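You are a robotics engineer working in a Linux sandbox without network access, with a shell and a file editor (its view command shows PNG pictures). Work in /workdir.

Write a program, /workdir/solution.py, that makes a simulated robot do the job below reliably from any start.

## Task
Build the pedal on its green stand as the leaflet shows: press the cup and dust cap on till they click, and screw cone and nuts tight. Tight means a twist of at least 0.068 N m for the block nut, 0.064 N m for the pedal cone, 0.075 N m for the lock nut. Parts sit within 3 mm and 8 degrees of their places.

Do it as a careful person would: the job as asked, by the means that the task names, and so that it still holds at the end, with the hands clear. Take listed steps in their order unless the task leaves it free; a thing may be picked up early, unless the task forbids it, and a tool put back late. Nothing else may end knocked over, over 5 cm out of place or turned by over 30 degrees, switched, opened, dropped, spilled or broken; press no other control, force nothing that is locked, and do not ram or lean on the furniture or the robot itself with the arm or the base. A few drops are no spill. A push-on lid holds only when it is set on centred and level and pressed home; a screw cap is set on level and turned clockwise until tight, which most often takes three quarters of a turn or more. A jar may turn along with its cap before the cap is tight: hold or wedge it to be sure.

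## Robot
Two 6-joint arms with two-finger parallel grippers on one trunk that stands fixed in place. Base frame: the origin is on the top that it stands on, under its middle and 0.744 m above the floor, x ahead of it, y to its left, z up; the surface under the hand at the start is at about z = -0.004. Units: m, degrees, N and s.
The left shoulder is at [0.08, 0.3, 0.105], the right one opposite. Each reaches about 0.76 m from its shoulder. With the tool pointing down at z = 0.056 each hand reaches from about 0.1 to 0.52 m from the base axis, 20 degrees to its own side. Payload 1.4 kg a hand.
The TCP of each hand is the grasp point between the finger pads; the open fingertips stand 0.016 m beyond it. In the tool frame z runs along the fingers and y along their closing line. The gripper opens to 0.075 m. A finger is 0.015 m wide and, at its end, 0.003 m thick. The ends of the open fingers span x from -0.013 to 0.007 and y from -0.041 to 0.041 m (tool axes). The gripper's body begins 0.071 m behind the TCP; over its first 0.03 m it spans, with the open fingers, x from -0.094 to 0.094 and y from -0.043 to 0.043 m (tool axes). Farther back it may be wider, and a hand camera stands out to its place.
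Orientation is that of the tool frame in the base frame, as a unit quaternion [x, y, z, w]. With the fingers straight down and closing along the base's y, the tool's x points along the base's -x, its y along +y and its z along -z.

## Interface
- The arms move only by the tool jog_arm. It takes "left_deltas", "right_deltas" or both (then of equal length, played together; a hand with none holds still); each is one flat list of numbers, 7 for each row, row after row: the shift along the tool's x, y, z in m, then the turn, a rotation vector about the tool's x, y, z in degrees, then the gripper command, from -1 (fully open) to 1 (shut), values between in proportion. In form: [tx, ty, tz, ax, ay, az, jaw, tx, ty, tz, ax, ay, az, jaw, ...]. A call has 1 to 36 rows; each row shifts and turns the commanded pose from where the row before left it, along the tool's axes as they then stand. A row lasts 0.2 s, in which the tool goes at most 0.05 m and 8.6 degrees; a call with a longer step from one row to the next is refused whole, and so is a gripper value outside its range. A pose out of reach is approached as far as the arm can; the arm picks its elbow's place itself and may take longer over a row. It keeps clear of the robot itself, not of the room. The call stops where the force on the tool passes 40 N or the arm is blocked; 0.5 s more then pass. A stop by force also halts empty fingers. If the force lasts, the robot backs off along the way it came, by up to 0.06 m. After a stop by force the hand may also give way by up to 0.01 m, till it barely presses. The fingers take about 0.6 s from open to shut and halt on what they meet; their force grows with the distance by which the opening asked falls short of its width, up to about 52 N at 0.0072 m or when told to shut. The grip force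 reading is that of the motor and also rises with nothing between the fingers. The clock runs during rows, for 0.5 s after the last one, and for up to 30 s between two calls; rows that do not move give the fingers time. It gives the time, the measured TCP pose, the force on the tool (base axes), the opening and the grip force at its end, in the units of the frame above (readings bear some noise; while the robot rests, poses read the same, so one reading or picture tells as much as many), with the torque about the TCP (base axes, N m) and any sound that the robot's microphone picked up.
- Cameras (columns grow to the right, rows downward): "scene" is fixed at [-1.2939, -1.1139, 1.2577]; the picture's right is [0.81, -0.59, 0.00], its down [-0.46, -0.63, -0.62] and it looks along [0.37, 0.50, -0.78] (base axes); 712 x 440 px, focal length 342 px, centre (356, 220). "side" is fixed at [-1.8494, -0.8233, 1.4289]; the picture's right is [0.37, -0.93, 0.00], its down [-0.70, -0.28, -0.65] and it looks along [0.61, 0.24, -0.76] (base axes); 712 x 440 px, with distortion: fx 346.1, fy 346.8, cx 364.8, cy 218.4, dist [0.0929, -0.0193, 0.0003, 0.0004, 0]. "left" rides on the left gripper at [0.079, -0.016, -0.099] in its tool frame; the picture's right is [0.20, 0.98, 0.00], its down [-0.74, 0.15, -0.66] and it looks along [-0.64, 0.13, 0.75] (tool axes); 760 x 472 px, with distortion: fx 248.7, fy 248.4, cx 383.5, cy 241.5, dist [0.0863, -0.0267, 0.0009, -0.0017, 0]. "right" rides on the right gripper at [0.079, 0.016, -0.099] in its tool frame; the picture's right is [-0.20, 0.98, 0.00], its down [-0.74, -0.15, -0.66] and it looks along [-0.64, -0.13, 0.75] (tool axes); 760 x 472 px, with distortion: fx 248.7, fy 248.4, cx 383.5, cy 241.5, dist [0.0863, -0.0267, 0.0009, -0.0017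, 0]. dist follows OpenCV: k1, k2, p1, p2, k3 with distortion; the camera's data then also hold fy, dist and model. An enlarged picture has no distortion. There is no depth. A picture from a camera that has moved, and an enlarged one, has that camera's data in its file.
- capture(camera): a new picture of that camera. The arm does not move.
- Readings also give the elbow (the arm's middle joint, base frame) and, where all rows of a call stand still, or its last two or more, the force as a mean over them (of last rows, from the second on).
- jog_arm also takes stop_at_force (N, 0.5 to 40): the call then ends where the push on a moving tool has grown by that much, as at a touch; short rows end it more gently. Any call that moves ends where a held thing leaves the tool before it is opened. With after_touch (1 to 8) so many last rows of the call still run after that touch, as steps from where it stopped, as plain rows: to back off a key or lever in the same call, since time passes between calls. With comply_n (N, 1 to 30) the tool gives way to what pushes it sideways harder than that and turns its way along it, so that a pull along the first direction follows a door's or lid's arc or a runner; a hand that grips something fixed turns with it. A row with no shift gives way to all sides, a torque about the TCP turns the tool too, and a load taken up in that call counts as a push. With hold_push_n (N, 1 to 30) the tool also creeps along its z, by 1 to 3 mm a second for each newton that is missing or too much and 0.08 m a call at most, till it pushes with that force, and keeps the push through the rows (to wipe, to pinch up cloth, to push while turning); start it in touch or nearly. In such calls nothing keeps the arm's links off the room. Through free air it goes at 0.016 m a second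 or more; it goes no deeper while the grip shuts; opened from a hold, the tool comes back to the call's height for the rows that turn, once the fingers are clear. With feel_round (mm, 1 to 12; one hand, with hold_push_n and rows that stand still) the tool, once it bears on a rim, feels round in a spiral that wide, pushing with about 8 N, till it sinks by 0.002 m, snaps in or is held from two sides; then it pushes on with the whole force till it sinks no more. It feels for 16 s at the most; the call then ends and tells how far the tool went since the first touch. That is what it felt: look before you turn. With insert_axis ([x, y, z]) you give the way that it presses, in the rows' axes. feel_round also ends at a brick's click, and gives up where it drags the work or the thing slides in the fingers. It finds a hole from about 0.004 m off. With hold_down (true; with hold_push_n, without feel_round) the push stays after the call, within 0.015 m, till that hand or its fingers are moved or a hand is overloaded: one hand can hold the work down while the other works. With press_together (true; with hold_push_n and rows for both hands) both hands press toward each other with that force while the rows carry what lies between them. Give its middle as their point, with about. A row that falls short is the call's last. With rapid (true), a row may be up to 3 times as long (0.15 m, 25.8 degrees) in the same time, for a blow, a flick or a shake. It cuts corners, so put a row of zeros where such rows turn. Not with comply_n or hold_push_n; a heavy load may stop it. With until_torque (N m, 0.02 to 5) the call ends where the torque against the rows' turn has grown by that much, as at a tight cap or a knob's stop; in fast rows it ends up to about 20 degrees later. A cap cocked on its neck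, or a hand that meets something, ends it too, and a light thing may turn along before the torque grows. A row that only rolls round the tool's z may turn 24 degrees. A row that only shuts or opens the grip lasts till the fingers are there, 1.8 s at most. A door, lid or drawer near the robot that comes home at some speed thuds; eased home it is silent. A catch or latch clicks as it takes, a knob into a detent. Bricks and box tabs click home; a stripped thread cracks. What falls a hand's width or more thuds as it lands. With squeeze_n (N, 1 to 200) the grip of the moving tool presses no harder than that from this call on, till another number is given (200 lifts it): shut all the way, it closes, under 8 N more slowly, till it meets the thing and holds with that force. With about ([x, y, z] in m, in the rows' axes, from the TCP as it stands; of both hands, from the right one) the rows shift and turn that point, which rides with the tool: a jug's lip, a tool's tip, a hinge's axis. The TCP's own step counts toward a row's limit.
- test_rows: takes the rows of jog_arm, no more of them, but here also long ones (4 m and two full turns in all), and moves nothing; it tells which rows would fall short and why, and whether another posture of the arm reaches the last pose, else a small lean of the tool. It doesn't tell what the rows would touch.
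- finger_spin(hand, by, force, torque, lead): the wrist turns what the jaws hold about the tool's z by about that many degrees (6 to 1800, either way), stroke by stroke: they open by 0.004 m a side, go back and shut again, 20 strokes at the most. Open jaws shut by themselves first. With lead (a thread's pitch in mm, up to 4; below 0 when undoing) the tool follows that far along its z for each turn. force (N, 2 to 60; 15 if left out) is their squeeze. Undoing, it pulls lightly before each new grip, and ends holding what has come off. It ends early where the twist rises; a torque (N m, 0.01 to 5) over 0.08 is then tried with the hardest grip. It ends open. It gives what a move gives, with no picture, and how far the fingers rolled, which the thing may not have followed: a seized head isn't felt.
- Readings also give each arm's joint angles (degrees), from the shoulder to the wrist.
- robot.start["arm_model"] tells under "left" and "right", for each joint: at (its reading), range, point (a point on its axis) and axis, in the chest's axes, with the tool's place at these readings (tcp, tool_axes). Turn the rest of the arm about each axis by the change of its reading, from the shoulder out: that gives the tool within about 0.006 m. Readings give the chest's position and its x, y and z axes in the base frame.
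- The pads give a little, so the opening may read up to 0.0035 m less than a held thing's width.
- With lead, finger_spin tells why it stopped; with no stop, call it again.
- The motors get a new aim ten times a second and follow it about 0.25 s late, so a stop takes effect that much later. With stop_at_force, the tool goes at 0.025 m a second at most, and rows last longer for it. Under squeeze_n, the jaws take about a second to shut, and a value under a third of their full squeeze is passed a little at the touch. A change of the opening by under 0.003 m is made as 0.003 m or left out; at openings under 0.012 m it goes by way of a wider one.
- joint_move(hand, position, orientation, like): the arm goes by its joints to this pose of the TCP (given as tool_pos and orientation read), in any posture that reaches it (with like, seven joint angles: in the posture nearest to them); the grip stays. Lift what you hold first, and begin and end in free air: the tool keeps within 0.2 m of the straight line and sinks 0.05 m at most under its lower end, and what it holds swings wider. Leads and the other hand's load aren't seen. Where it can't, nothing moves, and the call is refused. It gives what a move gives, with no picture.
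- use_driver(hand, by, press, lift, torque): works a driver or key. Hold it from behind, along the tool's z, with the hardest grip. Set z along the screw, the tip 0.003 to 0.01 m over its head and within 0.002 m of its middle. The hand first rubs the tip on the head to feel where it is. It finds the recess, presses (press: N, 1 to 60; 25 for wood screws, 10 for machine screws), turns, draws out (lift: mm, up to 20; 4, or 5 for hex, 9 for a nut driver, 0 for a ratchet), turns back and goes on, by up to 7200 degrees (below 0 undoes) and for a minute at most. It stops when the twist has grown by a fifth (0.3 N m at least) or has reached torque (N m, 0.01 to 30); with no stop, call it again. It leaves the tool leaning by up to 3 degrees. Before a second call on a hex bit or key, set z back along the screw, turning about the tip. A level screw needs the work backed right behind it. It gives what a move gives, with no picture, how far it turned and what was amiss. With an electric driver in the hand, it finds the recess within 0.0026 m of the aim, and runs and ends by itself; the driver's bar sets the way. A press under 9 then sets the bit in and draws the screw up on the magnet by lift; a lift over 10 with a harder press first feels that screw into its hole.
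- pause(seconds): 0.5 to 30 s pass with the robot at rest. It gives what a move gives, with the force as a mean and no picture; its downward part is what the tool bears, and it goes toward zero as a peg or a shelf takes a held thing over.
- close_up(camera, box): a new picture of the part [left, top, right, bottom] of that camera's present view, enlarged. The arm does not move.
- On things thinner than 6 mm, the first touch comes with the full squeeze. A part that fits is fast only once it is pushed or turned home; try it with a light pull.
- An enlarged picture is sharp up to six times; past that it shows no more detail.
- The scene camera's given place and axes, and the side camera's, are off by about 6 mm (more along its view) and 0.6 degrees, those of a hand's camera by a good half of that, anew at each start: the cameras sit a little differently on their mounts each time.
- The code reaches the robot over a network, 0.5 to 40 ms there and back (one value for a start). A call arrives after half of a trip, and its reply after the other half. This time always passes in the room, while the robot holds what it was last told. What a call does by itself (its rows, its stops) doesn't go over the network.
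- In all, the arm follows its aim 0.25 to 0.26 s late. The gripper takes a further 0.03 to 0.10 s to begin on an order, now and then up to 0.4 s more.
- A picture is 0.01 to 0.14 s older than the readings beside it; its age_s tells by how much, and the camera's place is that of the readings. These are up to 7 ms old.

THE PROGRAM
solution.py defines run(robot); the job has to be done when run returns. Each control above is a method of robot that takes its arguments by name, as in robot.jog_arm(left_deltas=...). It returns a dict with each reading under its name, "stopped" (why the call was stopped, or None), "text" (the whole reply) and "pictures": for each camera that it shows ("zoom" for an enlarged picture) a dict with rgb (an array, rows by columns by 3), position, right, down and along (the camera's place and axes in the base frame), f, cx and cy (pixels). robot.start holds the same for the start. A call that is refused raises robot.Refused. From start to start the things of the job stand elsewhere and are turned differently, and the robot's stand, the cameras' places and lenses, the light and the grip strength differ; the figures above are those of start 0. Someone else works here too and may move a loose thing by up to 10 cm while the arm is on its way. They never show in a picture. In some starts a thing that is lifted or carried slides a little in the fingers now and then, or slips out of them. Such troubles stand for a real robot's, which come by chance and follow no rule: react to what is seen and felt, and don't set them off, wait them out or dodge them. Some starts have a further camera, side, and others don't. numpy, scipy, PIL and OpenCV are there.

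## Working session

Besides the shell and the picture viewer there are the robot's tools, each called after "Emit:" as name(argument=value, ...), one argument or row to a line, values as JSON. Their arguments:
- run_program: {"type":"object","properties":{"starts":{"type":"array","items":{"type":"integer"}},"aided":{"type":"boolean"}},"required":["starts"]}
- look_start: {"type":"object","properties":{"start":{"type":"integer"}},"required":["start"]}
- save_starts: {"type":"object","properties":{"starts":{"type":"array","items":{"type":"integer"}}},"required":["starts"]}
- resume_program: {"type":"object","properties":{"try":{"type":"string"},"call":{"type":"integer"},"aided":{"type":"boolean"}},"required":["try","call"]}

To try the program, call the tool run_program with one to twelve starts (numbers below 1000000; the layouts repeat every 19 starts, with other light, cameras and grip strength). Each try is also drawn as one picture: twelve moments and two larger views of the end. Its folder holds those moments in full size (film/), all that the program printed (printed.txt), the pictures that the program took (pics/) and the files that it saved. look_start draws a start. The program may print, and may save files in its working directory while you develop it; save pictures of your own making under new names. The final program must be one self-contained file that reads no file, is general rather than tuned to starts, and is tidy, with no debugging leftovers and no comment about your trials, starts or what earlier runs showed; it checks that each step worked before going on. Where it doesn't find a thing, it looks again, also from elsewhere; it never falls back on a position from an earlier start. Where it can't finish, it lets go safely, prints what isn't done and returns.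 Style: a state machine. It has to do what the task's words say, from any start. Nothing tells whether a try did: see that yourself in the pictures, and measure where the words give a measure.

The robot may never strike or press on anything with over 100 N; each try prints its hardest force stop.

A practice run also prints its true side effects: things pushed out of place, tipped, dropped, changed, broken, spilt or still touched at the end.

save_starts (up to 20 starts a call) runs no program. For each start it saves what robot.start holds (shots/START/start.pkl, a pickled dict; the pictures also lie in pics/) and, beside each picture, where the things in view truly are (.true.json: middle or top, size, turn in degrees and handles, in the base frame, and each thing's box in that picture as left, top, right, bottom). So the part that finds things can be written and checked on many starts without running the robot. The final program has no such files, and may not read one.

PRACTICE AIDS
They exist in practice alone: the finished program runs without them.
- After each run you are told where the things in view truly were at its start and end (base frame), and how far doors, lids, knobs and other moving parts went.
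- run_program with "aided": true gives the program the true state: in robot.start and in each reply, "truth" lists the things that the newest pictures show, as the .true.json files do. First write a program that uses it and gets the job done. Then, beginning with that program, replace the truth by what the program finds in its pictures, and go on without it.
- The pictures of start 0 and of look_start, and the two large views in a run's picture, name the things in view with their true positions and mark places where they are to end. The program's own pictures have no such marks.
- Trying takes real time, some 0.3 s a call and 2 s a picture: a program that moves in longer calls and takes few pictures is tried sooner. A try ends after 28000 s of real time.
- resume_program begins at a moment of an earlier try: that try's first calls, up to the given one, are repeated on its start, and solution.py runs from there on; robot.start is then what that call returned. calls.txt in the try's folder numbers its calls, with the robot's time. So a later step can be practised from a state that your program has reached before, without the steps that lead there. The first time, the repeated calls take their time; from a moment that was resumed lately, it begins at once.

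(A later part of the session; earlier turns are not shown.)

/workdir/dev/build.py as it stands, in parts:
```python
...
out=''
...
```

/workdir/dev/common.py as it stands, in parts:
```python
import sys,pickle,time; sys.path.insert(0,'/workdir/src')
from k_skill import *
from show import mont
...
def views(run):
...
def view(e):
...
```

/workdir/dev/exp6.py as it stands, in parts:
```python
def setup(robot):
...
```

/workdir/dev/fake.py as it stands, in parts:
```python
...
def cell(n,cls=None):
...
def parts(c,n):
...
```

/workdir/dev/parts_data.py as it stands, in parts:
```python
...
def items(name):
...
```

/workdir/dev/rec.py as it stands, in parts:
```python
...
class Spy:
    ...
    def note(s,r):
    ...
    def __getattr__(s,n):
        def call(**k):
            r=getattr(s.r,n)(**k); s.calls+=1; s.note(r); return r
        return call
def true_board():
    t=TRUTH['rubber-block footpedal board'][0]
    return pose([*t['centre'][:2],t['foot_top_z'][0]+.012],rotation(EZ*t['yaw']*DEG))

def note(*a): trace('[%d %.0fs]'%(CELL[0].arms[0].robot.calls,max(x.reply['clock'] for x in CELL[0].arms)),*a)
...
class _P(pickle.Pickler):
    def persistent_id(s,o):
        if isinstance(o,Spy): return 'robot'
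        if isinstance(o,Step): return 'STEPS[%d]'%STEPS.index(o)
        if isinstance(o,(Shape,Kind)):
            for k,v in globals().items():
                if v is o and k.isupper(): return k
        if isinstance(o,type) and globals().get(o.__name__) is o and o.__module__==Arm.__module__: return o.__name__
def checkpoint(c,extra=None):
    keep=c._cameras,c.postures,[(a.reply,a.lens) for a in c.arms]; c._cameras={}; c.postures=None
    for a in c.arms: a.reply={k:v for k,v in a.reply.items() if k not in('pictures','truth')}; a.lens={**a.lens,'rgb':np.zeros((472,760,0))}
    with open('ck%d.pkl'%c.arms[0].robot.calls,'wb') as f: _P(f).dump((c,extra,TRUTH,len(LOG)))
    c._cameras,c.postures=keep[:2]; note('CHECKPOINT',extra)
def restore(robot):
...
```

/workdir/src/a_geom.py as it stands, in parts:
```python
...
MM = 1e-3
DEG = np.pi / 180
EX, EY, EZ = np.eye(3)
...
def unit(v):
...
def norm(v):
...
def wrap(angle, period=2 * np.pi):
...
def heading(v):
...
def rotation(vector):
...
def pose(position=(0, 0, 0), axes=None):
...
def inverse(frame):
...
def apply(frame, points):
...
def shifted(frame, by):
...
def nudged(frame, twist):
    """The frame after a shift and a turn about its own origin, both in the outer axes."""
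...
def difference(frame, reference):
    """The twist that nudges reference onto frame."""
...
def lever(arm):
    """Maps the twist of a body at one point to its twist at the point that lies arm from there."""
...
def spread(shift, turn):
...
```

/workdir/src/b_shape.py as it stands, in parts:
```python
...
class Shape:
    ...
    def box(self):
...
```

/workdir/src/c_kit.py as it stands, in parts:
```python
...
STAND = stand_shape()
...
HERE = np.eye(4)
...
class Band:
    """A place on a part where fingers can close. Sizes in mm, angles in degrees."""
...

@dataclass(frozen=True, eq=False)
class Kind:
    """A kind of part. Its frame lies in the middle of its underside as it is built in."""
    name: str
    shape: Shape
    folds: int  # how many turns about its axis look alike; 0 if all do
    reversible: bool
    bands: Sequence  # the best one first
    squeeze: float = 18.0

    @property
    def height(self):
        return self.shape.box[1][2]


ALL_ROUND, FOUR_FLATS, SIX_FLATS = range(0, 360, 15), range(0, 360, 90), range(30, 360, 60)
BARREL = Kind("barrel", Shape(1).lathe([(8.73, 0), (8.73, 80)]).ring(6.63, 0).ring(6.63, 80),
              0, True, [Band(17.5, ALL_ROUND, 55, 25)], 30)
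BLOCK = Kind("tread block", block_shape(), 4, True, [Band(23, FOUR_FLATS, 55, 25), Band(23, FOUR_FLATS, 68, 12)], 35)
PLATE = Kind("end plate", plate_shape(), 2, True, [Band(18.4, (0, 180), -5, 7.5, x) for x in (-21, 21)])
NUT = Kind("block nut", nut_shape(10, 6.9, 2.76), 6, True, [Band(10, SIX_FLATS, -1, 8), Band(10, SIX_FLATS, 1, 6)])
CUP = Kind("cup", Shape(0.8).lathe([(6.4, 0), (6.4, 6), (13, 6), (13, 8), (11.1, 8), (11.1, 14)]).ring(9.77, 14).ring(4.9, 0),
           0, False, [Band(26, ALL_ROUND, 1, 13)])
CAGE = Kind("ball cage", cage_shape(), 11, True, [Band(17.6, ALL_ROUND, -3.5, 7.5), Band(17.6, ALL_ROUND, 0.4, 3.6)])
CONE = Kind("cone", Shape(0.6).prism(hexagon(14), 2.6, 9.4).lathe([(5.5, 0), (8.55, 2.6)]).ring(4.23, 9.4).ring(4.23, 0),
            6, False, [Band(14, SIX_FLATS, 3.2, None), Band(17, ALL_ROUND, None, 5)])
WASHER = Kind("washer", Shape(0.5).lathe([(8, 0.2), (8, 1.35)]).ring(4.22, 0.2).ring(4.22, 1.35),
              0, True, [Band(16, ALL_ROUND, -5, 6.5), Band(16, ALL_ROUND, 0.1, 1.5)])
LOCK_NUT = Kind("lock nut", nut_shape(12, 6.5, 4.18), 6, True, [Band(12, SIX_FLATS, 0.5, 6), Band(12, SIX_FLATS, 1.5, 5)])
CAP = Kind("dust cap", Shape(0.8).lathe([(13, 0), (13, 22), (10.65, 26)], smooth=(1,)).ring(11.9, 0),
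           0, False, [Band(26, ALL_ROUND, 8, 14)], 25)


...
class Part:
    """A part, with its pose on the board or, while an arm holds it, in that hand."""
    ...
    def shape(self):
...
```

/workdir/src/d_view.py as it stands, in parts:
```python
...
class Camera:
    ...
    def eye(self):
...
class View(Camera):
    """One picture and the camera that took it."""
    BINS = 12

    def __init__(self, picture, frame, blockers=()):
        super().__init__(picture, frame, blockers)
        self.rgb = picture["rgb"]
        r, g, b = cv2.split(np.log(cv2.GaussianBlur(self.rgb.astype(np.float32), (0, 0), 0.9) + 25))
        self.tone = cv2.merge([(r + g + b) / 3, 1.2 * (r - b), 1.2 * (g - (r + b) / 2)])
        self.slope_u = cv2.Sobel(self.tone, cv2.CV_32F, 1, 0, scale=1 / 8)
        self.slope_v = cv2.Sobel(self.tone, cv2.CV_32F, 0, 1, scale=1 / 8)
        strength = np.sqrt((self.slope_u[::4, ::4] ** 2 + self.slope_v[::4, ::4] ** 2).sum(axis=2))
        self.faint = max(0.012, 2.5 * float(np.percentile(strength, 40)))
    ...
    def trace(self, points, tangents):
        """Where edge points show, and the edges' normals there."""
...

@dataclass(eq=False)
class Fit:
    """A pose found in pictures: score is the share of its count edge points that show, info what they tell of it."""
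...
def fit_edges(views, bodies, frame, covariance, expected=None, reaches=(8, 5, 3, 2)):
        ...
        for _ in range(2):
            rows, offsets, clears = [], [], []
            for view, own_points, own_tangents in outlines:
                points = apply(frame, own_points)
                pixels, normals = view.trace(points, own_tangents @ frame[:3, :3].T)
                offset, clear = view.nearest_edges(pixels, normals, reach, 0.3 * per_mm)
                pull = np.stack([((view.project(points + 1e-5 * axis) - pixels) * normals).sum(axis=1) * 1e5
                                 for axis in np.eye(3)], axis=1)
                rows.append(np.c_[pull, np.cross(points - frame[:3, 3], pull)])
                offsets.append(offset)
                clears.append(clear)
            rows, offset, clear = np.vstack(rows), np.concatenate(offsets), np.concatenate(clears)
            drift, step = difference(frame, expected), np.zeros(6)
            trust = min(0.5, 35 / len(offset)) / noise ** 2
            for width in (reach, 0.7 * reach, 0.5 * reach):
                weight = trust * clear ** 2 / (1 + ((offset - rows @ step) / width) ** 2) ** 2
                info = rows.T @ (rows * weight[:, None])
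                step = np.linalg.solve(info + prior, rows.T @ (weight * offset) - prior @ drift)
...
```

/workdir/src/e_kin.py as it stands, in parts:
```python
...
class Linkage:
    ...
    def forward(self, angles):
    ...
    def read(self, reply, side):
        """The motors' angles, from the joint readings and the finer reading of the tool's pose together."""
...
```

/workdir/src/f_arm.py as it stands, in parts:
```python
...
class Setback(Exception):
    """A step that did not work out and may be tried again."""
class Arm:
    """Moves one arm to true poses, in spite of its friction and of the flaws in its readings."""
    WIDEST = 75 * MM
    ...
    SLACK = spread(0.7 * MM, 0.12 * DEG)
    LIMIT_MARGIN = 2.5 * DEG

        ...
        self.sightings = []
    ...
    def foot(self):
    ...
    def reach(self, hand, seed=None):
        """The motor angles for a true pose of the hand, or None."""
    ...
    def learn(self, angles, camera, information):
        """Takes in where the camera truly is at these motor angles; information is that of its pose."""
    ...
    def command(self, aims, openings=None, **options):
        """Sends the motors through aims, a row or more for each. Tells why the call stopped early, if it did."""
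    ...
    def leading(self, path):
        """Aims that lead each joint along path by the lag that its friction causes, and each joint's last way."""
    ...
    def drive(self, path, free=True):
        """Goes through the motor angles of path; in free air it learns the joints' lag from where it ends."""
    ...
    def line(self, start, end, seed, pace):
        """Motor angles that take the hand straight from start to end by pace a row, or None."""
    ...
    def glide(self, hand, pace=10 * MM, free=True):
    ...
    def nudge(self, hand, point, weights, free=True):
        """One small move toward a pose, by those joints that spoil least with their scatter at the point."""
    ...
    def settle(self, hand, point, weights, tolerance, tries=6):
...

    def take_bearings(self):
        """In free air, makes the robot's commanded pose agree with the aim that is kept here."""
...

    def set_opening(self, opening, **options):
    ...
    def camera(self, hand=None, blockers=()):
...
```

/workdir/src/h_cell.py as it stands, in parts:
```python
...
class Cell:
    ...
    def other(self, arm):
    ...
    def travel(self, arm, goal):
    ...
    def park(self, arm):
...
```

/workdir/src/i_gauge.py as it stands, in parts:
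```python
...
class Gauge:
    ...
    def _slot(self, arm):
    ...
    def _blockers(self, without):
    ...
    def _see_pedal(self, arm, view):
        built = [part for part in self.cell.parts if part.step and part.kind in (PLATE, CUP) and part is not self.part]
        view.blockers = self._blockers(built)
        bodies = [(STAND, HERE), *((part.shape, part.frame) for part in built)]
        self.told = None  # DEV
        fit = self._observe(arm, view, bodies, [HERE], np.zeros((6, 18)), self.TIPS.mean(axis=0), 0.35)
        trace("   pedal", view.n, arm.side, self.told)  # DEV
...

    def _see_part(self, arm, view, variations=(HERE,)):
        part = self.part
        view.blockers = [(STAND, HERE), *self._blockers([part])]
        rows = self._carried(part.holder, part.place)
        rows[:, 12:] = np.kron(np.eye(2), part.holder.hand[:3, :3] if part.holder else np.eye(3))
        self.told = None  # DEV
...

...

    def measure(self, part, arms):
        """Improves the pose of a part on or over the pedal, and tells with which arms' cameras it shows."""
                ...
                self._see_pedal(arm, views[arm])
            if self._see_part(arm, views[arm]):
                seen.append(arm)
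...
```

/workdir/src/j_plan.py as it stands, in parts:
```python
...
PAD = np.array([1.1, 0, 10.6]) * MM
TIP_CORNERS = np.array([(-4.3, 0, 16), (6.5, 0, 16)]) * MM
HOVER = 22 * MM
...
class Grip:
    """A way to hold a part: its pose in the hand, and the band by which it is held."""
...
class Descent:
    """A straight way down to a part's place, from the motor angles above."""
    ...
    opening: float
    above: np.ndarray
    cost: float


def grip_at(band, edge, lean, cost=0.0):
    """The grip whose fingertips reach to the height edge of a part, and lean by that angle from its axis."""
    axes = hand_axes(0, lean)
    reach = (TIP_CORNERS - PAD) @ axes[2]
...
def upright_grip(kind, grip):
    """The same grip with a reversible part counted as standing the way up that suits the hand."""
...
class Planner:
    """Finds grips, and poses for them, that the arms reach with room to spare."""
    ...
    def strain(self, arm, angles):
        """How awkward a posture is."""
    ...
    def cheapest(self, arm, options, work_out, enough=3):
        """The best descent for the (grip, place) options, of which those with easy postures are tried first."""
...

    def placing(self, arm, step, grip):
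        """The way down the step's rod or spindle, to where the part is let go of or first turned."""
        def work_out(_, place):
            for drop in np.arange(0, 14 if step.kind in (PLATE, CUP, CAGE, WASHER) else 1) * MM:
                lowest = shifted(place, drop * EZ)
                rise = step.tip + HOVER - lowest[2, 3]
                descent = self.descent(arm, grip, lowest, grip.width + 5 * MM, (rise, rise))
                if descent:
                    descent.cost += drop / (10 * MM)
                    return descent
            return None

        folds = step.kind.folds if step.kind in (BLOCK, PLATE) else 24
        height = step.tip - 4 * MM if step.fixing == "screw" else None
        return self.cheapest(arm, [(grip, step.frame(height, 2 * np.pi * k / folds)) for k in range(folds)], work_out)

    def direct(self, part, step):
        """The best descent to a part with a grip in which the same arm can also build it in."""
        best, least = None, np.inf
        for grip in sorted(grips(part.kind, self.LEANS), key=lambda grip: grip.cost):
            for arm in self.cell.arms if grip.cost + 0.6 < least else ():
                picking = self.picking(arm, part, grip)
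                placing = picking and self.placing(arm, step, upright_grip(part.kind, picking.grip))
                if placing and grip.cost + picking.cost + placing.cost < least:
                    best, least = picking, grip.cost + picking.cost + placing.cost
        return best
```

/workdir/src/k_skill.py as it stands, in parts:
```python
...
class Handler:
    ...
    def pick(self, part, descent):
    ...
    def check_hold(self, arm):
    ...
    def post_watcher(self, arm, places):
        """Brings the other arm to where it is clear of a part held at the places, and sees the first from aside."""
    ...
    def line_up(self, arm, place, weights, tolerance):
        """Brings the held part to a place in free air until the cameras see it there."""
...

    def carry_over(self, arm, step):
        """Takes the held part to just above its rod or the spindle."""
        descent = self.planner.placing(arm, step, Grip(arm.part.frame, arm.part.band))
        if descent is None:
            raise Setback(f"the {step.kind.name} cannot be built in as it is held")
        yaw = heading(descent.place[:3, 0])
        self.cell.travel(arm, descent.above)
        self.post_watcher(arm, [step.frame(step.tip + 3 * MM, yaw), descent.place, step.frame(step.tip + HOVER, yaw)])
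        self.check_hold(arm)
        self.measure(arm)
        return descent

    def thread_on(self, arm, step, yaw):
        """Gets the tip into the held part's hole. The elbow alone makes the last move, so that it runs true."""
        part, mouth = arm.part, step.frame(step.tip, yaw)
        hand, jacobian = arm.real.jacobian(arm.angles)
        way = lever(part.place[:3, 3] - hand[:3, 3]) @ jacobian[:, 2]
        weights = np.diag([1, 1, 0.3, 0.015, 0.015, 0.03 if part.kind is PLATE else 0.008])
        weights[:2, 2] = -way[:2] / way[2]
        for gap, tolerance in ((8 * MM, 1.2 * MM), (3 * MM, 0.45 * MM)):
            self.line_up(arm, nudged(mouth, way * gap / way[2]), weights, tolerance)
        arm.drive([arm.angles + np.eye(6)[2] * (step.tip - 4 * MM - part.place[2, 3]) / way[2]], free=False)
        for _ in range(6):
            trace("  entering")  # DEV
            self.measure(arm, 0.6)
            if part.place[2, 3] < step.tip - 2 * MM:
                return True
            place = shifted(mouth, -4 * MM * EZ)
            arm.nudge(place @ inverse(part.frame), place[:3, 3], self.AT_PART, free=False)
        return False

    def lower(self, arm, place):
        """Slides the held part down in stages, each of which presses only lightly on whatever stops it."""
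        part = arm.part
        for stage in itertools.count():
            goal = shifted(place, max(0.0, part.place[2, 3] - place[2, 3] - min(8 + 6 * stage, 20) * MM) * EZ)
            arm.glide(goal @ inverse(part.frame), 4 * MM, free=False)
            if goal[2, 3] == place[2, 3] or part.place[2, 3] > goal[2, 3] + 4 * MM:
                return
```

```bash
cd /workdir && grep -v '^   p' runs/013_start18/log.txt | sed 's/in hand.*//; s/  */ /g; s/^\[[0-9]* [0-9]*s\]//; s/\[\]//; s/lag .*\]//; s/lean.*yaw/yaw/' | cut -c1-100 | tr '\n' '|' | sed 's/CHECKPOINT/\n/g'
```

```text
clock: 921.1|left_tool_pos: [0.3555, 0.0173, 0.1654]|left_orientation: [-0.142, 0.943, -0.016, 0.3]|left_wrist_force: [-0.2, -0.5, -1.1]|left_mean force: [0.31, -0.01, -0.14]|left_ft_torque: [-0.03, -0.07, -0.02]|left_gripper_width: 0.0192|left_grip_force: 0.1|left_joint angles: [50.0, 15.0, 0.0, 80| at [-26.05 -0.16 139.06] yaw 22.8 | shut w 9.6 g 6 Tz 0.06  | 24 w 9.6 g 6 Tz 0.1  | -35 w 9.6 g 6 Tz 0.07  | 
 4| at [-26. 0.01 138.93] yaw -33.5 | shut w 9.6 g 9 Tz -0.04  | 26 w 9.6 g 10 Tz 0.11  | -35 w 9.6 g 9 Tz 0.08  | 
 4| at [-26. -0. 138.73] yaw -33.7 | shut w 9.2 g 30 Tz 0.03  | 71 w 9.2 g 30 Tz 0.11  | 56 w 9.2 g 31 Tz 0.11  | 41 w 9.2 g 31 Tz 0.12  | 26 w 9.2 g 30 Tz 0.15  | 11 w 9.2 g 30 Tz 0.12  | -5 w 9.2 g 31 Tz 0.13  | -20 w 9.2 g 31 Tz 0.08  | -35 w 9.2 g 31 Tz 0.07  | 
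 4| at [-26. 0.02 138.64] yaw -33.7 | shut w 9.2 g 27 Tz -0.07  | 71 w 9.2 g 26 Tz 0.12  | 56 w 9.2 g 26 Tz 0.11  | 41 w 9.2 g 26 Tz 0.11  | 26 w 9.2 g 26 Tz 0.1  | 11 w 9.2 g 26 Tz 0.12  | -5 w 9.2 g 26 Tz 0.13  | -20 w 9.2 g 27 Tz 0.12  | -35 w 9.2 g 26 Tz 0.13  | 
 4| at [-26.01 -0.09 137.68] yaw -34.5 | shut w 9.6 g 6 Tz -0.04  | 70 w 9.6 g 7 Tz 0.09  | 55 w 9.6 g 7 Tz 0.09  | 40 w 9.6 g 8 Tz 0.11  | 25 w 10.0 g 8 Tz 0.18  | 10 w 10.0 g 9 Tz 0.16  | -5 w 10.4 g 10 Tz 0.12  | -20 w 10.4 g 12 Tz 0.19  | -35 w 11.2 g 9 Tz 0.15  | 
 4| at [-26. 0.03 138.22] yaw -63.1 | shut w 9.2 g 26 Tz -0.04  | 45 w 9.2 g 26 Tz 0.14  | 34 w 9.2 g 26 Tz 0.14  | 22 w 9.2 g 27 Tz 0.2  | 11 w 9.2 g 26 Tz 0.16  | -0 w 9.2 g 27 Tz 0.22  | -12 w 9.2 g 27 Tz 0.14  | -23 w 9.6 g 27 Tz 0.26  | -35 w 10.0 g 30 Tz 0.24  | 
 4| at [-26. 0.04 137.97] yaw -27.5 | shut w 10.0 g 5 Tz 0.08  | 77 w 10.8 g 9 Tz 0.14  | 61 w 10.8 g 10 Tz 0.12  | 45 w 10.0 g 6 Tz 0.04  | 29 w 10.4 g 6 Tz 0.13  | 13 w 10.8 g 10 Tz 0.16  | -3 w 10.8 g 10 Tz 0.11  | -19 w 10.0 g 5 Tz 0.1  | -35 w 10.4 g 7 Tz 0.1  | 
 4| at [-26. 0.06 138.21] yaw -20.7 | shut w 9.2 g 25 Tz 0.06  | 83 w 9.6 g 26 Tz 0.25  | 66 w 9.6 g 28 Tz 0.23  | 49 w 10.4 g 31 Tz 0.24  | 32 w 10.8 g 8 Tz 0.13  | 15 w 10.0 g 4 Tz 0.14  | -1 w 10.4 g 7 Tz 0.13  | -18 w 11.2 g 9 Tz 0.15  | -35 w 10.8 g 7 Tz 0.12  | 
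 4|
```

```bash
cd /workdir/dev && python3 - <<'E'
from common import *
for run in ('010_start18','011_start18','012_start18','013_start18'):
    V=views(run); R=[e for e in V if e['side']=='right']
    for e in R[::max(1,len(R)//5)]+R[-1:]:
        T={t['name']:t for t in e['truth']}
        print(run[:3],e['n'],e['hand'][:3,3]/MM if run>'012' else '',[(T[k]['centre'],T[k]['yaw']) for k in ('pedal stand','rubber-block footpedal board') if k in T])
print(T['pedal stand'])
E
```

```text
010 2  [([0.359, 0.0, 0.085], -98.0), ([0.359, 0.0, 0.004], -98.0)]
010 26  [([0.359, 0.0, 0.085], -98.0), ([0.359, 0.0, 0.004], -98.0)]
010 43  [([0.359, 0.0, 0.085], -98.0), ([0.359, 0.0, 0.004], -98.0)]
010 68  [([0.359, 0.0, 0.085], -98.0), ([0.359, 0.0, 0.004], -98.0)]
010 86  [([0.359, 0.0, 0.085], -98.0), ([0.359, 0.0, 0.004], -98.0)]
010 111  [([0.359, 0.0, 0.085], -98.0), ([0.359, 0.0, 0.004], -98.0)]
010 117  [([0.359, 0.0, 0.085], -98.0), ([0.359, 0.0, 0.004], -98.0)]
011 8  [([0.359, 0.0, 0.085], -98.0), ([0.359, 0.0, 0.004], -98.0)]
011 12  [([0.359, 0.0, 0.085], -98.0), ([0.359, 0.0, 0.004], -98.0)]
011 16  [([0.359, 0.0, 0.085], -98.0), ([0.359, 0.0, 0.004], -98.0)]
011 20  [([0.359, 0.0, 0.085], -98.0), ([0.359, 0.0, 0.004], -98.0)]
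011 33  [([0.359, 0.0, 0.085], -98.0), ([0.359, 0.0, 0.004], -98.0)]
011 37  [([0.359, 0.0, 0.085], -98.0), ([0.359, 0.0, 0.004], -98.0)]
011 39  [([0.359, 0.0, 0.085], -98.0), ([0.359, 0.0, 0.004], -98.0)]
012 1 [ 75.44  69.27 185.42] [([0.359, 0.0, 0.085], -98.0), ([0.359, 0.0, 0.004], -98.0)]
012 8 [ 77.13  72.47 183.8 ] [([0.359, 0.0, 0.085], -98.0), ([0.359, 0.0, 0.004], -98.0)]
012 17 [ 77.27  71.97 183.52] [([0.359, 0.0, 0.085], -98.0), ([0.359, 0.0, 0.004], -98.0)]
012 26 [ 77.31  71.76 183.41] [([0.359, 0.0, 0.085], -98.0), ([0.359, 0.0, 0.004], -98.0)]
012 35 [ 77.35  71.68 183.31] [([0.359, 0.0, 0.085], -98.0), ([0.359, 0.0, 0.004], -98.0)]
012 44 [ 77.31  71.62 183.3 ] [([0.359, 0.0, 0.085], -98.0), ([0.359, 0.0, 0.004], -98.0)]
012 47 [ 77.32  71.63 183.28] [([0.359, 0.0, 0.085], -98.0), ([0.359, 0.0, 0.004], -98.0)]
013 2 [ 77.33  71.58 183.28] [([0.359, 0.0, 0.085], -98.0), ([0.359, 0.0, 0.004], -98.0)]
013 5 [ 76.2   72.31 182.24] [([0.359, 0.0, 0.085], -98.0), ([0.359, 0.0, 0.004], -98.0)]
013 8 [ 76.25  72.23 182.36] [([0.359, 0.0, 0.085], -98.0), ([0.359, 0.0, 0.004], -98.0)]
013 11 [ 76.28  72.18 182.42] [([0.359, 0.0, 0.085], -98.0), ([0.359, 0.0, 0.004], -98.0)]
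013 14 [ 76.28  72.17 182.52] [([0.359, 0.0, 0.085], -98.0), ([0.359, 0.0, 0.004], -98.0)]
013 17 [ 76.35  71.91 182.51] [([0.359, 0.0, 0.085], -98.0), ([0.359, 0.0, 0.004], -98.0)]
013 20 [ 76.43  72.17 182.63] [([0.359, 0.0, 0.085], -99.0), ([0.359, 0.0, 0.004], -98.0)]
013 23 [ 76.48  72.54 182.6 ] [([0.359, 0.0, 0.085], -99.0), ([0.359, 0.0, 0.004], -98.0)]
013 23 [ 76.48  72.54 182.6 ] [([0.359, 0.0, 0.085], -99.0), ([0.359, 0.0, 0.004], -98.0)]
{'name': 'pedal stand', 'centre': [0.359, 0.0, 0.085], 'size': [0.11, 0.08, 0.165], 'yaw': -99.0, 'tilt': 0, 'foot_top_z': [0.003, 0.168]}
```

```bash
cd /workdir
python3 - <<'E'
p='/workdir/src/c_kit.py'; s=open(p).read()
a=s.index('@dataclass(frozen=True, eq=False)\nclass Step'); b=s.index('@dataclass(eq=False)\nclass Part')
s=s[:a]+'''@dataclass(frozen=True, eq=False)
class Step:
    """One step of the leaflet. Lengths in mm."""
    kind: Kind
    x: float  # which of the two rods and the spindle takes the part
    mouths: tuple  # the heights at which it has to find its way over or into something
    rest: float  # the height to which it slides
    seat: float  # the height at which it ends
    peg: tuple  # where the board has a peg for it
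    fixing: str = None
    hold: Band = None  # where the fingers screw or press it
    torque: float = 0.0

    def frame(self, height=None, yaw=0.0):
        return pose((self.x * MM, 0, self.seat * MM if height is None else height), rotation(EZ * yaw))


STEPS = [Step(BARREL, 0, (165,), 55.5, 55.5, (-115, 50, 0)),
         Step(BLOCK, -26, (148,), 55.5, 55.5, (-235, 50, 0)),
         Step(BLOCK, 26, (148,), 55.5, 55.5, (-175, 50, 0)),
         Step(PLATE, 0, (165, 148), 135.5, 135.5, (-150, -45, 9)),
         Step(NUT, -26, (148,), 143, 138, (-240, -70, 6), "screw", Band(10, SIX_FLATS, 1, None), 0.068),
         Step(NUT, 26, (148,), 143, 138, (-240, -20, 6), "screw", Band(10, SIX_FLATS, 1, None), 0.068),
         Step(CUP, 0, (165, 138), 134, 132, (110, 50, 4), "press", Band(22.2, ALL_ROUND, 9.2, None)),
         Step(CAGE, 0, (165,), 140, 140, (170, 50, 8)),
         Step(CONE, 0, (165,), 150, 142, (230, 50, 5), "screw", Band(14, SIX_FLATS, 4.5, None), 0.064),
         Step(WASHER, 0, (165,), 151.4, 151.4, (110, -40, 9)),
         Step(LOCK_NUT, 0, (165,), 158, 153, (170, -40, 6), "screw", Band(12, SIX_FLATS, 0.8, None), 0.075),
         Step(CAP, 0, (165, 146), 142, 140, (230, -40, 0), "press", Band(0, ALL_ROUND, 27, None))]


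'''+s[b:]
s=s.replace("[Band(26, ALL_ROUND, 1, 13)])","[Band(22.2, ALL_ROUND, 8.8, None), Band(26, ALL_ROUND, None, 13)])")
open(p,'w').write(s)

p='/workdir/src/j_plan.py'; s=open(p).read()
a=s.index('    def placing'); b=s.index('    def direct')
s=s[:a]+'''    def placing(self, arm, step, grip):
        """The way down the step's rod or spindle, as far as the fingers can go along."""
        def work_out(_, place):
            for drop in np.arange(0, max(1, step.mouths[-1] - 3 - step.rest))[:16] * MM:
                lowest = shifted(place, drop * EZ)
                rise = step.mouths[0] * MM + HOVER - lowest[2, 3]
                descent = self.descent(arm, grip, lowest, grip.width + 5 * MM, (rise, rise))
                if descent or step.kind.height > 5 * MM:
                    return descent
            return None

        folds = step.kind.folds if step.kind in (BLOCK, PLATE) else 24
        return self.cheapest(arm, [(grip, step.frame(step.rest * MM, 2 * np.pi * k / folds)) for k in range(folds)], work_out)

    def fixing(self, arm, part, step, grip, azimuth):
        """The way down to a part on the pedal for open fingers that lean toward azimuth."""
        place = step.frame(part.frame[2, 3], azimuth)
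        rise = 178 * MM - apply(grip.hand(place), TIP_CORNERS)[:, 2].min()
        return self.descent(arm, grip, place, 1.1 * grip.width + 8 * MM, (rise, rise), self.stack(step))

    def stack(self, step):
        """The parts that the fingertips come close to, by design, while they fix a part."""
        return [part for part in self.cell.parts if part.step and (part.step.x == step.x or part.kind is PLATE)]

    def pressing(self, part, step):
        found = []
        for arm, lean in itertools.product(self.cell.arms, np.array([12, 20, 28, 36, 45]) * DEG):
            grip = grip_at(step.hold, step.hold.lowest * MM, lean, 2 * lean)
            options = [(grip, step.frame(part.frame[2, 3], turn * DEG)) for turn in ALL_ROUND]
            found.append(self.cheapest(arm, options, lambda _, place: self.fixing(arm, part, step, grip, heading(place[:3, 0]))))
        return min(filter(None, found), key=lambda descent: descent.cost + descent.grip.cost, default=None)

    def turning(self, part, step):
        """The best (descent to a nut, angle through which the hand can swing clockwise from there)."""
        azimuths, choices = np.arange(36) * 10 * DEG, []
        for arm, lean in itertools.product(self.cell.arms, np.array([14, 24, 34, 45]) * DEG):
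            grip, costs, postures = grip_at(step.hold, step.hold.lowest * MM, lean), np.full(36, np.inf), np.zeros((36, 6))
            for k, azimuth in enumerate(azimuths):
                high = arm.reach(grip.hand(step.frame(part.frame[2, 3] + 3 * MM, azimuth)))
                hand = grip.hand(step.frame(None, azimuth))
                crowding = None if high is None else self.crowding(arm, high, hand, 1.1 * grip.width + 11 * MM, self.stack(step))
                if crowding is not None:
                    costs[k], postures[k] = crowding + self.strain(arm, high), high
            for k, span in itertools.product(range(36), (6, 12, 18)):
                swept = np.arange(k - span - 1, k + 2) % 36
                if costs[swept].max() < np.inf and np.abs(np.diff(postures[swept], axis=0)).max() < 25 * DEG:
                    choices.append((costs[swept].max() + 12 / span + 0.5 * lean, arm, grip, azimuths[k], span * 10 * DEG))
        for _, arm, grip, azimuth, span in sorted(choices, key=lambda choice: choice[0]):
            descent = self.fixing(arm, part, step, grip, azimuth)
            if descent:
                return descent, span
        return None, 0.0

'''+s[b:]
open(p,'w').write(s)

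p='/workdir/src/d_view.py'; s=open(p).read()
s=s.replace('''                rows.append(np.c_[pull, np.cross(points - frame[:3, 3], pull)])
''','''                if not view.ranging:
                    sight = unit(points.mean(axis=0) - view.eye)
                    pull -= np.outer(pull @ sight, sight)
                rows.append(np.c_[pull, np.cross(points - frame[:3, 3], pull)])
''').replace('''    BINS = 12
''','''    BINS = 12
    ranging = True  # whether a body's size in the picture may tell its distance
''')
open(p,'w').write(s)

p='/workdir/src/i_gauge.py'; s=open(p).read()
s=s.replace('''        view.blockers = self._blockers(built)
        bodies = [(STAND, HERE), *((part.shape, part.frame) for part in built)]
''','''        bodies = [(STAND, HERE), *((part.shape, part.frame) for part in built)]
        view.blockers, view.ranging = self._blockers(built), abs(unit(view.eye[:2])[1]) > 0.5
''').replace('''        view.blockers = [(STAND, HERE), *self._blockers([part])]
''','''        view.blockers = [(STAND, HERE), *self._blockers([part])]
        view.ranging = part.shape.radius > 15 * MM or not (part.holder or part.step)
''').replace("def measure(self, part, arms):","def measure(self, part, arms, variations=(HERE,)):").replace("self._see_part(arm, views[arm]):","self._see_part(arm, views[arm], variations):")
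s+='''
    def teach(self, arm):
        """Lets an arm's linkage take over what is known of its slack."""
        hand, carry, slot = arm.hand, lever(arm.camera().eye - arm.hand[:3, 3]), self._slot(arm)
        arm.learn(arm.angles, hand @ arm.mount, np.linalg.inv(carry @ self.covariance[slot, slot] @ carry.T))
        arm.slack = difference(hand, arm.real.forward(arm.angles))
'''
open(p,'w').write(s)

p='/workdir/src/f_arm.py'; s=open(p).read()
s=s.replace('''    LIMIT_MARGIN =''','''    STIFFNESS = np.array([80, 80, 80, 10, 10, 10])
    LIMIT_MARGIN =''')
s=s.replace('''    def take_bearings(self):''','''    def let_go(self, opening):
        """Eases the joints, so that the hand does not spring aside, and opens the fingers."""
        eased = self.leading([self.angles])[0][0]
        self.command([eased] * 3, [self.opening, opening, opening])

    def take_bearings(self):''')
open(p,'w').write(s)

p='/workdir/src/k_skill.py'; s=open(p).read()
a=s.index('    def carry_over')
s=s[:a]+'''    def carry_over(self, arm, step):
        """Takes the held part to just above its rod or the spindle."""
        descent = self.planner.placing(arm, step, Grip(arm.part.frame, arm.part.band))
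        if descent is None:
            raise Setback(f"the {step.kind.name} cannot be built in as it is held")
        self.cell.travel(arm, descent.above)
        self.post_watcher(arm, [step.frame((step.mouths[-1] + 3) * MM, descent.yaw), descent.place, arm.part.place])
        self.check_hold(arm)
        self.measure(arm)
        return descent

    def thread_on(self, arm, mouth, gaps):
        """Gets the held part past a mouth. The elbow alone makes the last move, so that it runs true."""
        part = arm.part
        hand, jacobian = arm.real.jacobian(arm.angles)
        way = lever(part.place[:3, 3] - hand[:3, 3]) @ jacobian[:, 2]
        weights = np.diag([1, 1, 0.3, 0.015, 0.015, 0.03 if part.kind is PLATE else 0.008])
        weights[:2, 2] = -way[:2] / way[2]
        for gap in gaps:
            self.line_up(arm, nudged(mouth, way * gap / way[2]), weights, max(0.15 * gap, 0.45 * MM))
        arm.drive([arm.angles + np.eye(6)[2] * (mouth[2, 3] - 4 * MM - part.place[2, 3]) / way[2]], free=False)
        for _ in range(6):
            trace("  entering")  # DEV
            self.measure(arm, 0.6)
            if part.place[2, 3] < mouth[2, 3] - 2 * MM:
                return True
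            place = shifted(mouth, -4 * MM * EZ)
            arm.nudge(place @ inverse(part.frame), place[:3, 3], self.AT_PART, free=False)
        return False

    def lower(self, arm, place):
        """Slides the held part down in stages, each of which presses only lightly on whatever stops it."""
        part = arm.part
        for stage in itertools.count():
            goal = shifted(place, max(0.0, part.place[2, 3] - place[2, 3] - min(8 + 6 * stage, 20) * MM) * EZ)
            arm.glide(goal @ inverse(part.frame), 4 * MM, free=False)
            if goal[2, 3] == place[2, 3] or part.place[2, 3] > goal[2, 3] + 4 * MM:
                return

    def put_on(self, arm, step):
        """Threads the held part on, slides it down as far as it goes and lets go of it."""
        part, descent = arm.part, self.carry_over(arm, step)
        for height in np.array(step.mouths) * MM:
            mouth, first = step.frame(height, descent.yaw), height == step.mouths[0] * MM
            if not first:
                self.lower(arm, shifted(mouth, 3 * MM * EZ))
            entered = self.thread_on(arm, mouth, np.array([8, 3] if first else [2]) * MM)
            trace("  entered", entered)  # DEV
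            if first and not entered:
                raise Setback(f"the {part.kind.name} does not go on")
        self.lower(arm, shifted(descent.place, -1 * MM * EZ))
        self.measure(arm)
        self.gauge.teach(arm)
        height = min(part.place[2, 3], step.rest * MM) if step.fixing is None else part.place[2, 3]
        part.frame, part.holder, arm.part = step.frame(height, heading(part.place[:3, 0])), None, None
        part.step, part.doubt = step, spread(np.array([0.6, 0.6, 2.5]) * MM, np.array([2, 2, 5]) * DEG)
        arm.let_go(arm.width + 8 * MM)
        self.withdraw(descent)
        trace("  released")  # DEV
        return self.gauge.measure(part, self.cell.arms, part.kind.spins(10 * DEG))

    def withdraw(self, descent):
        """Lifts the open fingers clear of the pedal."""
        arm = descent.arm
        tips = apply(arm.hand, TIP_CORNERS)[:, 2].min()
        for rise in np.arange(182 * MM - tips, 0, -4 * MM):
            path = arm.line(arm.hand, shifted(arm.hand, rise * EZ), arm.angles, 8 * MM)
            if path:
                arm.drive(path, free=False)
                return
'''
open(p,'w').write(s)
p='/workdir/src/j_plan.py'; s=open(p).read()
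s=s.replace('''    above: np.ndarray
    cost: float
''','''    above: np.ndarray
    cost: float

    @property
    def yaw(self):
        return heading(self.place[:3, 0])
''')
open(p,'w').write(s)
p='/workdir/src/c_kit.py'; s=open(p).read()
s=s.replace('''        return self.shape.box[1][2]
''','''        return self.shape.box[1][2]

    def spins(self, spacing):
        """Turns about its axis, about spacing apart, that make it look different."""
        count = round(2 * np.pi / self.folds / spacing) if self.folds else 1
        return [pose(axes=rotation(EZ * 2 * np.pi * k / max(count * self.folds, 1))) for k in range(count)]
''')
open(p,'w').write(s)
E
cat > src/l_fix.py <<'E'
from k_skill import *


# ---------------------------------------------------------------- screwing and pressing

class Fixer(Handler):
    """Screws nuts tight in strokes about their axis, and presses parts home."""

    def come_down(self, descent, part):
        """Brings the open fingers down around a part on the pedal."""
        arm = descent.arm
        self.cell.park(self.cell.other(arm))
        arm.set_opening(descent.opening + 6 * MM)
        self.cell.travel(arm, descent.above)
        hand = descent.grip.hand(descent.place)
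        for rise in (arm.hand[2, 3] - hand[2, 3] - 4 * MM, 8 * MM):
            self.gauge.measure(part, [arm])
            arm.glide(shifted(hand, rise * EZ), 6 * MM)
            arm.settle(shifted(hand, rise * EZ), apply(hand, PAD), self.AT_PART, 1.5 * MM)
        self.gauge.measure(part, [arm])
        self.gauge.teach(arm)
        arm.set_opening(descent.opening)

    def swing(self, arm, grip, step, height, start, end, free):
        path = [arm.angles]
        for azimuth in np.linspace(start, end, int(abs(end - start) / (7.5 * DEG)) + 2)[1:]:
            path.append(arm.reach(grip.hand(step.frame(height, azimuth)), path[-1]))
            if path[-1] is None:
                raise Setback(f"the {arm.side} arm cannot swing round the {step.kind.name}")
        arm.drive(path[1:], free)

    def read_nut(self, arm, part, step):
        """The nut's height, and an azimuth from which the fingers meet two of its flats."""
        part.frame = step.frame(part.frame[2, 3], heading(part.frame[:3, 0]))
        part.doubt = spread(np.array([0.1, 0.1, 0.4]) * MM, np.array([0.3, 0.3, 6]) * DEG)
        if not self.gauge.measure(part, [arm], part.kind.spins(10 * DEG)):
            raise Setback(f"the {part.kind.name} does not show on its thread")
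        return part.frame[2, 3], heading(part.frame[:3, 0]) + 30 * DEG

    def twist(self, arm):
        """The torque with which the arm turns clockwise, its own friction included."""
        return arm.reply[arm.side + "_ft_torque"][2]

    def screw(self, part, step):
        descent, span = self.planner.turning(part, step)
        if descent is None:
            raise Setback(f"no arm can turn the {part.kind.name}")
        arm, high, low = descent.arm, descent.yaw, descent.yaw - span
        trace("  turning", arm.side, "lean", np.arccos(-descent.grip.frame[2, 2]) / DEG, high / DEG, span / DEG)  # DEV
        self.come_down(descent, part)
        for start, end in itertools.pairwise((high, high - span / 2, low, high)):
            self.swing(arm, descent.grip, step, part.frame[2, 3] + 2.5 * MM, start, end, True)
            self.gauge.measure(part, [arm])
            self.gauge.teach(arm)
        slips = 0
        for _ in range(int(26 * 2 * np.pi / span)):
            height, flat = self.read_nut(arm, part, step)
            start = high - 22 * DEG + wrap(flat - high + 22 * DEG, 60 * DEG)
            near = slips or height < (step.seat + 1.0) * MM
            height = max(height - 2 * MM, step.seat * MM)
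            if abs(start - high) > 8 * DEG:
                self.swing(arm, descent.grip, step, height + 1 * MM, high, start, True)
                self.gauge.measure(part, [arm])
            hand = descent.grip.hand(step.frame(height, start))
            arm.settle(hand, apply(hand, PAD), np.diag([0.5, 0.5, 1, 0.01, 0.01, 0.01]), 0.7 * MM, 3)
            arm.set_opening(0, squeeze_n=(22, 22, 35, 200, 200)[slips])
            width, slipped = arm.width, False
            trace("  shut", round(start / DEG), arm.width, arm.reply[arm.side + "_grip_force"])  # DEV
            for azimuth, end in itertools.pairwise(np.linspace(start, low, round((start - low) / (20 * DEG)) + 1 if near else 2)):
                self.swing(arm, descent.grip, step, height - 0.5 * MM, azimuth, end, False)
                trace("  turned", round(end / DEG), arm.width, arm.reply[arm.side + "_grip_force"], self.twist(arm))  # DEV
                if arm.width > width + 0.6 * MM:
                    slipped = True
                    break
            slips += slipped
            part.frame = step.frame(part.frame[2, 3] - 0.13 * MM * (start - end) * (not near), end - 30 * DEG)
            arm.let_go(descent.opening)
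            if slips == 5:
                self.withdraw(descent)
                return
            self.swing(arm, descent.grip, step, height + 0.7 * MM, end, high, True)
        raise Setback(f"the {part.kind.name} does not get tight")

    def press(self, part, step):
        descent = self.planner.pressing(part, step)
        if descent is None:
            raise Setback(f"no arm can press the {part.kind.name}")
        arm = descent.arm
        trace("  pressing", arm.side, "lean", np.arccos(-descent.grip.frame[2, 2]) / DEG, descent.yaw / DEG)  # DEV
        self.come_down(descent, part)
        for rise in (2 * MM, 0):
            hand = descent.grip.hand(step.frame(part.frame[2, 3] + rise, descent.yaw))
            arm.settle(hand, apply(hand, PAD), self.AT_PART, 0.7 * MM)
            self.gauge.measure(part, [arm])
        arm.set_opening(0, squeeze_n=part.kind.squeeze)
        angles, (hand, jacobian) = arm.angles, arm.real.jacobian(arm.angles)
        tip = apply(hand, TIP_CORNERS[1])
        give = -(lever(tip - hand[:3, 3]) @ jacobian)[2] / arm.STIFFNESS
        for force in range(4, 37, 4):
            stopped = arm.command([angles + give * (force - k) for k in (2, 0, 0)])
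            moved = apply(arm.real.forward(arm.angles), TIP_CORNERS[1]) - tip
            wrench = np.r_[arm.reply[arm.side + "_wrist_force"], arm.reply[arm.side + "_ft_torque"]]  # DEV
            trace("  push", force, moved / MM, wrench, "tau", arm.told.jacobian(arm.angles)[1].T @ wrench, "lag", (arm.aim - arm.angles) / DEG, arm.width, stopped)  # DEV
            if stopped or norm(moved[:2]) > 6 * MM or moved[2] < -15 * MM:
                break
        arm.command(np.linspace(arm.aim, angles, 5)[1:])
        arm.let_go(descent.opening)
        self.withdraw(descent)
        part.doubt = spread(np.array([0.3, 0.3, 2.5]) * MM, 1 * DEG)
        self.gauge.measure(part, [arm])
E
sed -i 's/from k_skill import/from l_fix import/' dev/common.py
python3 - <<'E'
p='/workdir/dev/rec.py'; s=open(p).read()
s=s.replace("r=getattr(s.r,n)(**k); s.calls+=1; s.note(r); return r","""r=getattr(s.r,n)(**k); s.calls+=1; s.note(r)
            odd={k:v for k,v in r.items() if v and not k.startswith(('left','right','chest','text','clock','truth','pictures'))}
            lines=[l for l in r['text'].split('\\n') if any(w in l.lower() for w in('sound','heard','click','crack','thud'))]
            if odd or lines: trace('  !!',s.calls,n,odd,lines)
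            return r""")
s=s.replace("if isinstance(o,(Shape,Kind)):","if isinstance(o,Band): return repr(o)\n        if isinstance(o,(Shape,Kind)):")
open(p,'w').write(s)
E
cat > dev/exp10.py <<'E'
def run(robot):
    robot=Spy(robot)
    c,first=restore(robot) if 'CK' in globals() else (setup(robot),0)
    h=Fixer(c)
    if 'PATCH' in globals():
        p=[p for p in c.parts if p.kind is NUT and p.frame[2,3]>.1][0]; p.step=STEPS[4]; h.withdraw(Descent(c.arms[0],*[None]*5)); first=5
    for i,s in list(enumerate(STEPS))[int(first):]:
        TAG[0]=s.kind.name; note('==',s.kind.name)
        if i>=first:
            p=[p for p in c.parts if p.kind is s.kind and not p.step][0]; d=h.planner.direct(p,s); a=d.arm
            h.pick(p,d); note('carry'); h.put_on(a,s); checkpoint(c,i+.5)
        p=[p for p in c.parts if p.step is s][0]
        if s.fixing: getattr(h,s.fixing)(p,s)
        p.frame=s.frame(p.frame[2,3] if i>6 else None,heading(p.frame[:3,0]) if p.kind is not PLATE else 0); checkpoint(c,i+1)
E
ls runs/013_start18/*.pkl | tail -3; python3 dev/build.py rec exp10 PATCH=1 runs/013_start18/ck892.pkl; cat > dev/t4.py <<'E'
from fake import *
def lean(g): return round(np.degrees(np.arctan2(-g.frame[0,2],-g.frame[2,2])))
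for n in map(int,sys.argv[1:]):
    c=cell(n); parts(c,n); P=Planner(c); out=[]; t=time.time()
    for s in STEPS:
        p=[p for p in c.parts if p.kind is s.kind and not p.step][0]; d=P.direct(p,s)
        if d:
            g=upright_grip(p.kind,d.grip); e=P.placing(d.arm,s,g); out.append('%s:%s%d %.1f+%.1f'%(s.kind.name.split()[-1],d.arm.side[0],lean(g),d.cost,e.cost))
        else: out.append(s.kind.name.upper()+' NONE')
        p.step=s; p.frame=s.frame(s.rest*MM)
        if s.fixing:
            d,span=P.turning(p,s) if s.fixing=='screw' else (P.pressing(p,s),0)
            out[-1]+=' FIX NONE' if d is None else ' (%s%d %d)'%(d.arm.side[0],lean(d.grip),round(span/DEG))
        p.frame=s.frame()
    print(n,' | '.join(out),'%.0fs'%(time.time()-t))
E
cd dev; python3 t4.py 18 & python3 t4.py 8; wait
```

```text
runs/013_start18/ck870.pkl
runs/013_start18/ck892.pkl
runs/013_start18/views.pkl
18 barrel:l35 0.0+0.5 | block:l50 0.1+0.3 | block:l50 0.2+0.3 | plate:l35 0.4+0.7 | nut:l35 0.1+0.1 (l34 60) | nut:l35 0.0+0.1 (r34 60) | cup:r35 0.0+0.0 (r28 0) | cage:r35 0.0+0.4 | cone:r35 0.1+0.0 (l24 60) | washer:r35 0.0+0.4 | nut:l35 0.0+0.0 (l34 60) | cap:r35 0.0+0.0 (r28 0) 11s
8 barrel:r60 0.1+0.2 | block:l60 1.1+0.2 | TREAD BLOCK NONE | END PLATE NONE | nut:l42 1.0+0.2 FIX NONE | BLOCK NUT NONE (l45 60) | cup:l35 0.0+0.0 (l28 0) | cage:l35 0.0+0.4 | cone:l35 0.0+0.0 (l34 60) | washer:l35 0.0+0.4 | nut:l35 0.1+0.0 (l34 60) | cap:l35 0.4+0.0 (l28 0) 15s
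```

```bash
cd /workdir/dev; cat > t6.py <<'E'
from fake import *
for n in map(int,sys.argv[1:]):
    c=cell(n); P=Planner(c); print(n,'feet',[(a.foot[:2]/MM).round() for a in c.arms])
    for i in (4,5,8):
        s=STEPS[i]; c.parts=[Part(t.kind,t.frame(),step=t) for t in STEPS[:i+1]]
        for arm in c.arms:
            out=[]
            for lean in (14,20,26,34,42,50):
                g=grip_at(s.hold,s.hold.lowest*MM,lean*DEG); row=''
                for az in range(-90,270,10):
                    q=arm.reach(g.hand(s.frame((s.rest+3)*MM,az*DEG)))
                    row+='.' if q is None else 'x' if P.crowding(arm,q,g.hand(s.frame(None,az*DEG)),1.1*g.width+11*MM,P.stack(s)) is None else 'o'
                out.append('%d:%d/%d'%(lean,10*max(map(len,(row*2).replace('x','.').split('.')))-10,10*(36-row.count('.'))-10))
            print('  ',i,arm.side[0],' '.join(out))
E
python3 t6.py 18 8 > /tmp/a & python3 t6.py 0 14 >/tmp/b; wait; cat /tmp/a /tmp/b; python3 - <<'E'
from fake import *
for n in (0,1,2,4,5,6,7,8,10,11,14,15,16,18):
    c=cell(n); print(n,[(a.foot[:2]/MM).round().tolist()+[round(norm(a.foot[:2])/MM)] for a in c.arms])
print(c.arms[0].told.limits/DEG)
E
```

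```text
18 feet [array([-255., -338.]), array([ 339., -254.])]
   4 l 14:40/90 20:50/110 26:120/130 34:120/130 42:120/140 50:120/140
   4 r 14:-10/-10 20:10/40 26:20/60 34:30/70 42:30/80 50:30/90
   5 l 14:-10/-10 20:30/90 26:40/120 34:40/120 42:50/140 50:50/140
   5 r 14:30/60 20:40/70 26:70/70 34:90/90 42:100/100 50:110/110
   8 l 14:-10/-10 20:90/90 26:110/110 34:130/130 42:130/130 50:130/130
   8 r 14:-10/-10 20:50/50 26:60/60 34:80/80 42:80/80 50:100/100
8 feet [array([ 352., -311.]), array([477., 276.])]
   4 l 14:-10/-10 20:-10/-10 26:20/60 34:30/100 42:30/120 50:30/120
   4 r 14:-10/-10 20:-10/-10 26:-10/-10 34:-10/-10 42:10/50 50:20/80
   5 l 14:-10/-10 20:20/70 26:110/110 34:120/120 42:130/130 50:130/130
   5 r 14:-10/-10 20:-10/-10 26:-10/-10 34:50/50 42:80/80 50:80/80
   8 l 14:-10/-10 20:-10/-10 26:80/80 34:100/100 42:120/120 50:120/120
   8 r 14:-10/-10 20:-10/-10 26:-10/-10 34:-10/-10 42:60/60 50:90/90
0 feet [array([  53., -357.]), array([506.,  37.])]
   4 l 14:100/120 20:50/130 26:80/140 34:80/140 42:80/140 50:80/140
   4 r 14:-10/-10 20:-10/-10 26:-10/-10 34:20/20 42:10/40 50:20/60
   5 l 14:90/130 20:50/130 26:100/150 34:100/150 42:100/150 50:90/140
   5 r 14:-10/-10 20:-10/-10 26:20/20 34:50/50 42:50/50 50:70/70
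   8 l 14:100/100 20:120/120 26:130/130 34:140/140 42:140/140 50:140/140
   8 r 14:-10/-10 20:-10/-10 26:-10/-10 34:30/30 42:50/50 50:60/60
14 feet [array([ 127., -325.]), array([488., 154.])]
   4 l 14:120/130 20:50/130 26:60/140 34:70/150 42:70/150 50:60/140
   4 r 14:-10/-10 20:-10/-10 26:-10/-10 34:10/10 42:20/50 50:20/60
   5 l 14:80/130 20:50/140 26:110/140 34:110/140 42:110/140 50:110/140
   5 r 14:-10/-10 20:-10/-10 26:10/10 34:40/40 42:50/50 50:60/60
   8 l 14:110/110 20:120/120 26:140/140 34:140/140 42:140/140 50:140/140
   8 r 14:-10/-10 20:-10/-10 26:-10/-10 34:30/30 42:40/40 50:60/60
0 [[53.0, -357.0, 360], [506.0, 37.0, 507]]
1 [[62.0, -345.0, 351], [508.0, 56.0, 511]]
2 [[32.0, -325.0, 327], [498.0, 52.0, 501]]
4 [[-199.0, -257.0, 325], [395.0, -174.0, 431]]
5 [[2.0, -367.0, 367], [494.0, -23.0, 494]]
6 [[-212.0, -332.0, 394], [386.0, -279.0, 476]]
7 [[-30.0, -329.0, 330], [479.0, -11.0, 479]]
8 [[352.0, -311.0, 470], [477.0, 276.0, 551]]
10 [[-17.0, -352.0, 352], [486.0, -25.0, 487]]
11 [[-242.0, -299.0, 385], [356.0, -247.0, 433]]
14 [[127.0, -325.0, 349], [488.0, 154.0, 512]]
15 [[-9.0, -309.0, 309], [482.0, 35.0, 484]]
16 [[-219.0, -356.0, 418], [370.0, -242.0, 442]]
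18 [[-255.0, -338.0, 424], [339.0, -254.0, 424]]
[[-148.  173.]
 [ -88.  118.]
 [   2.  175.]
 [ -88.   88.]
 [   2.  178.]
 [-118.  118.]]
```

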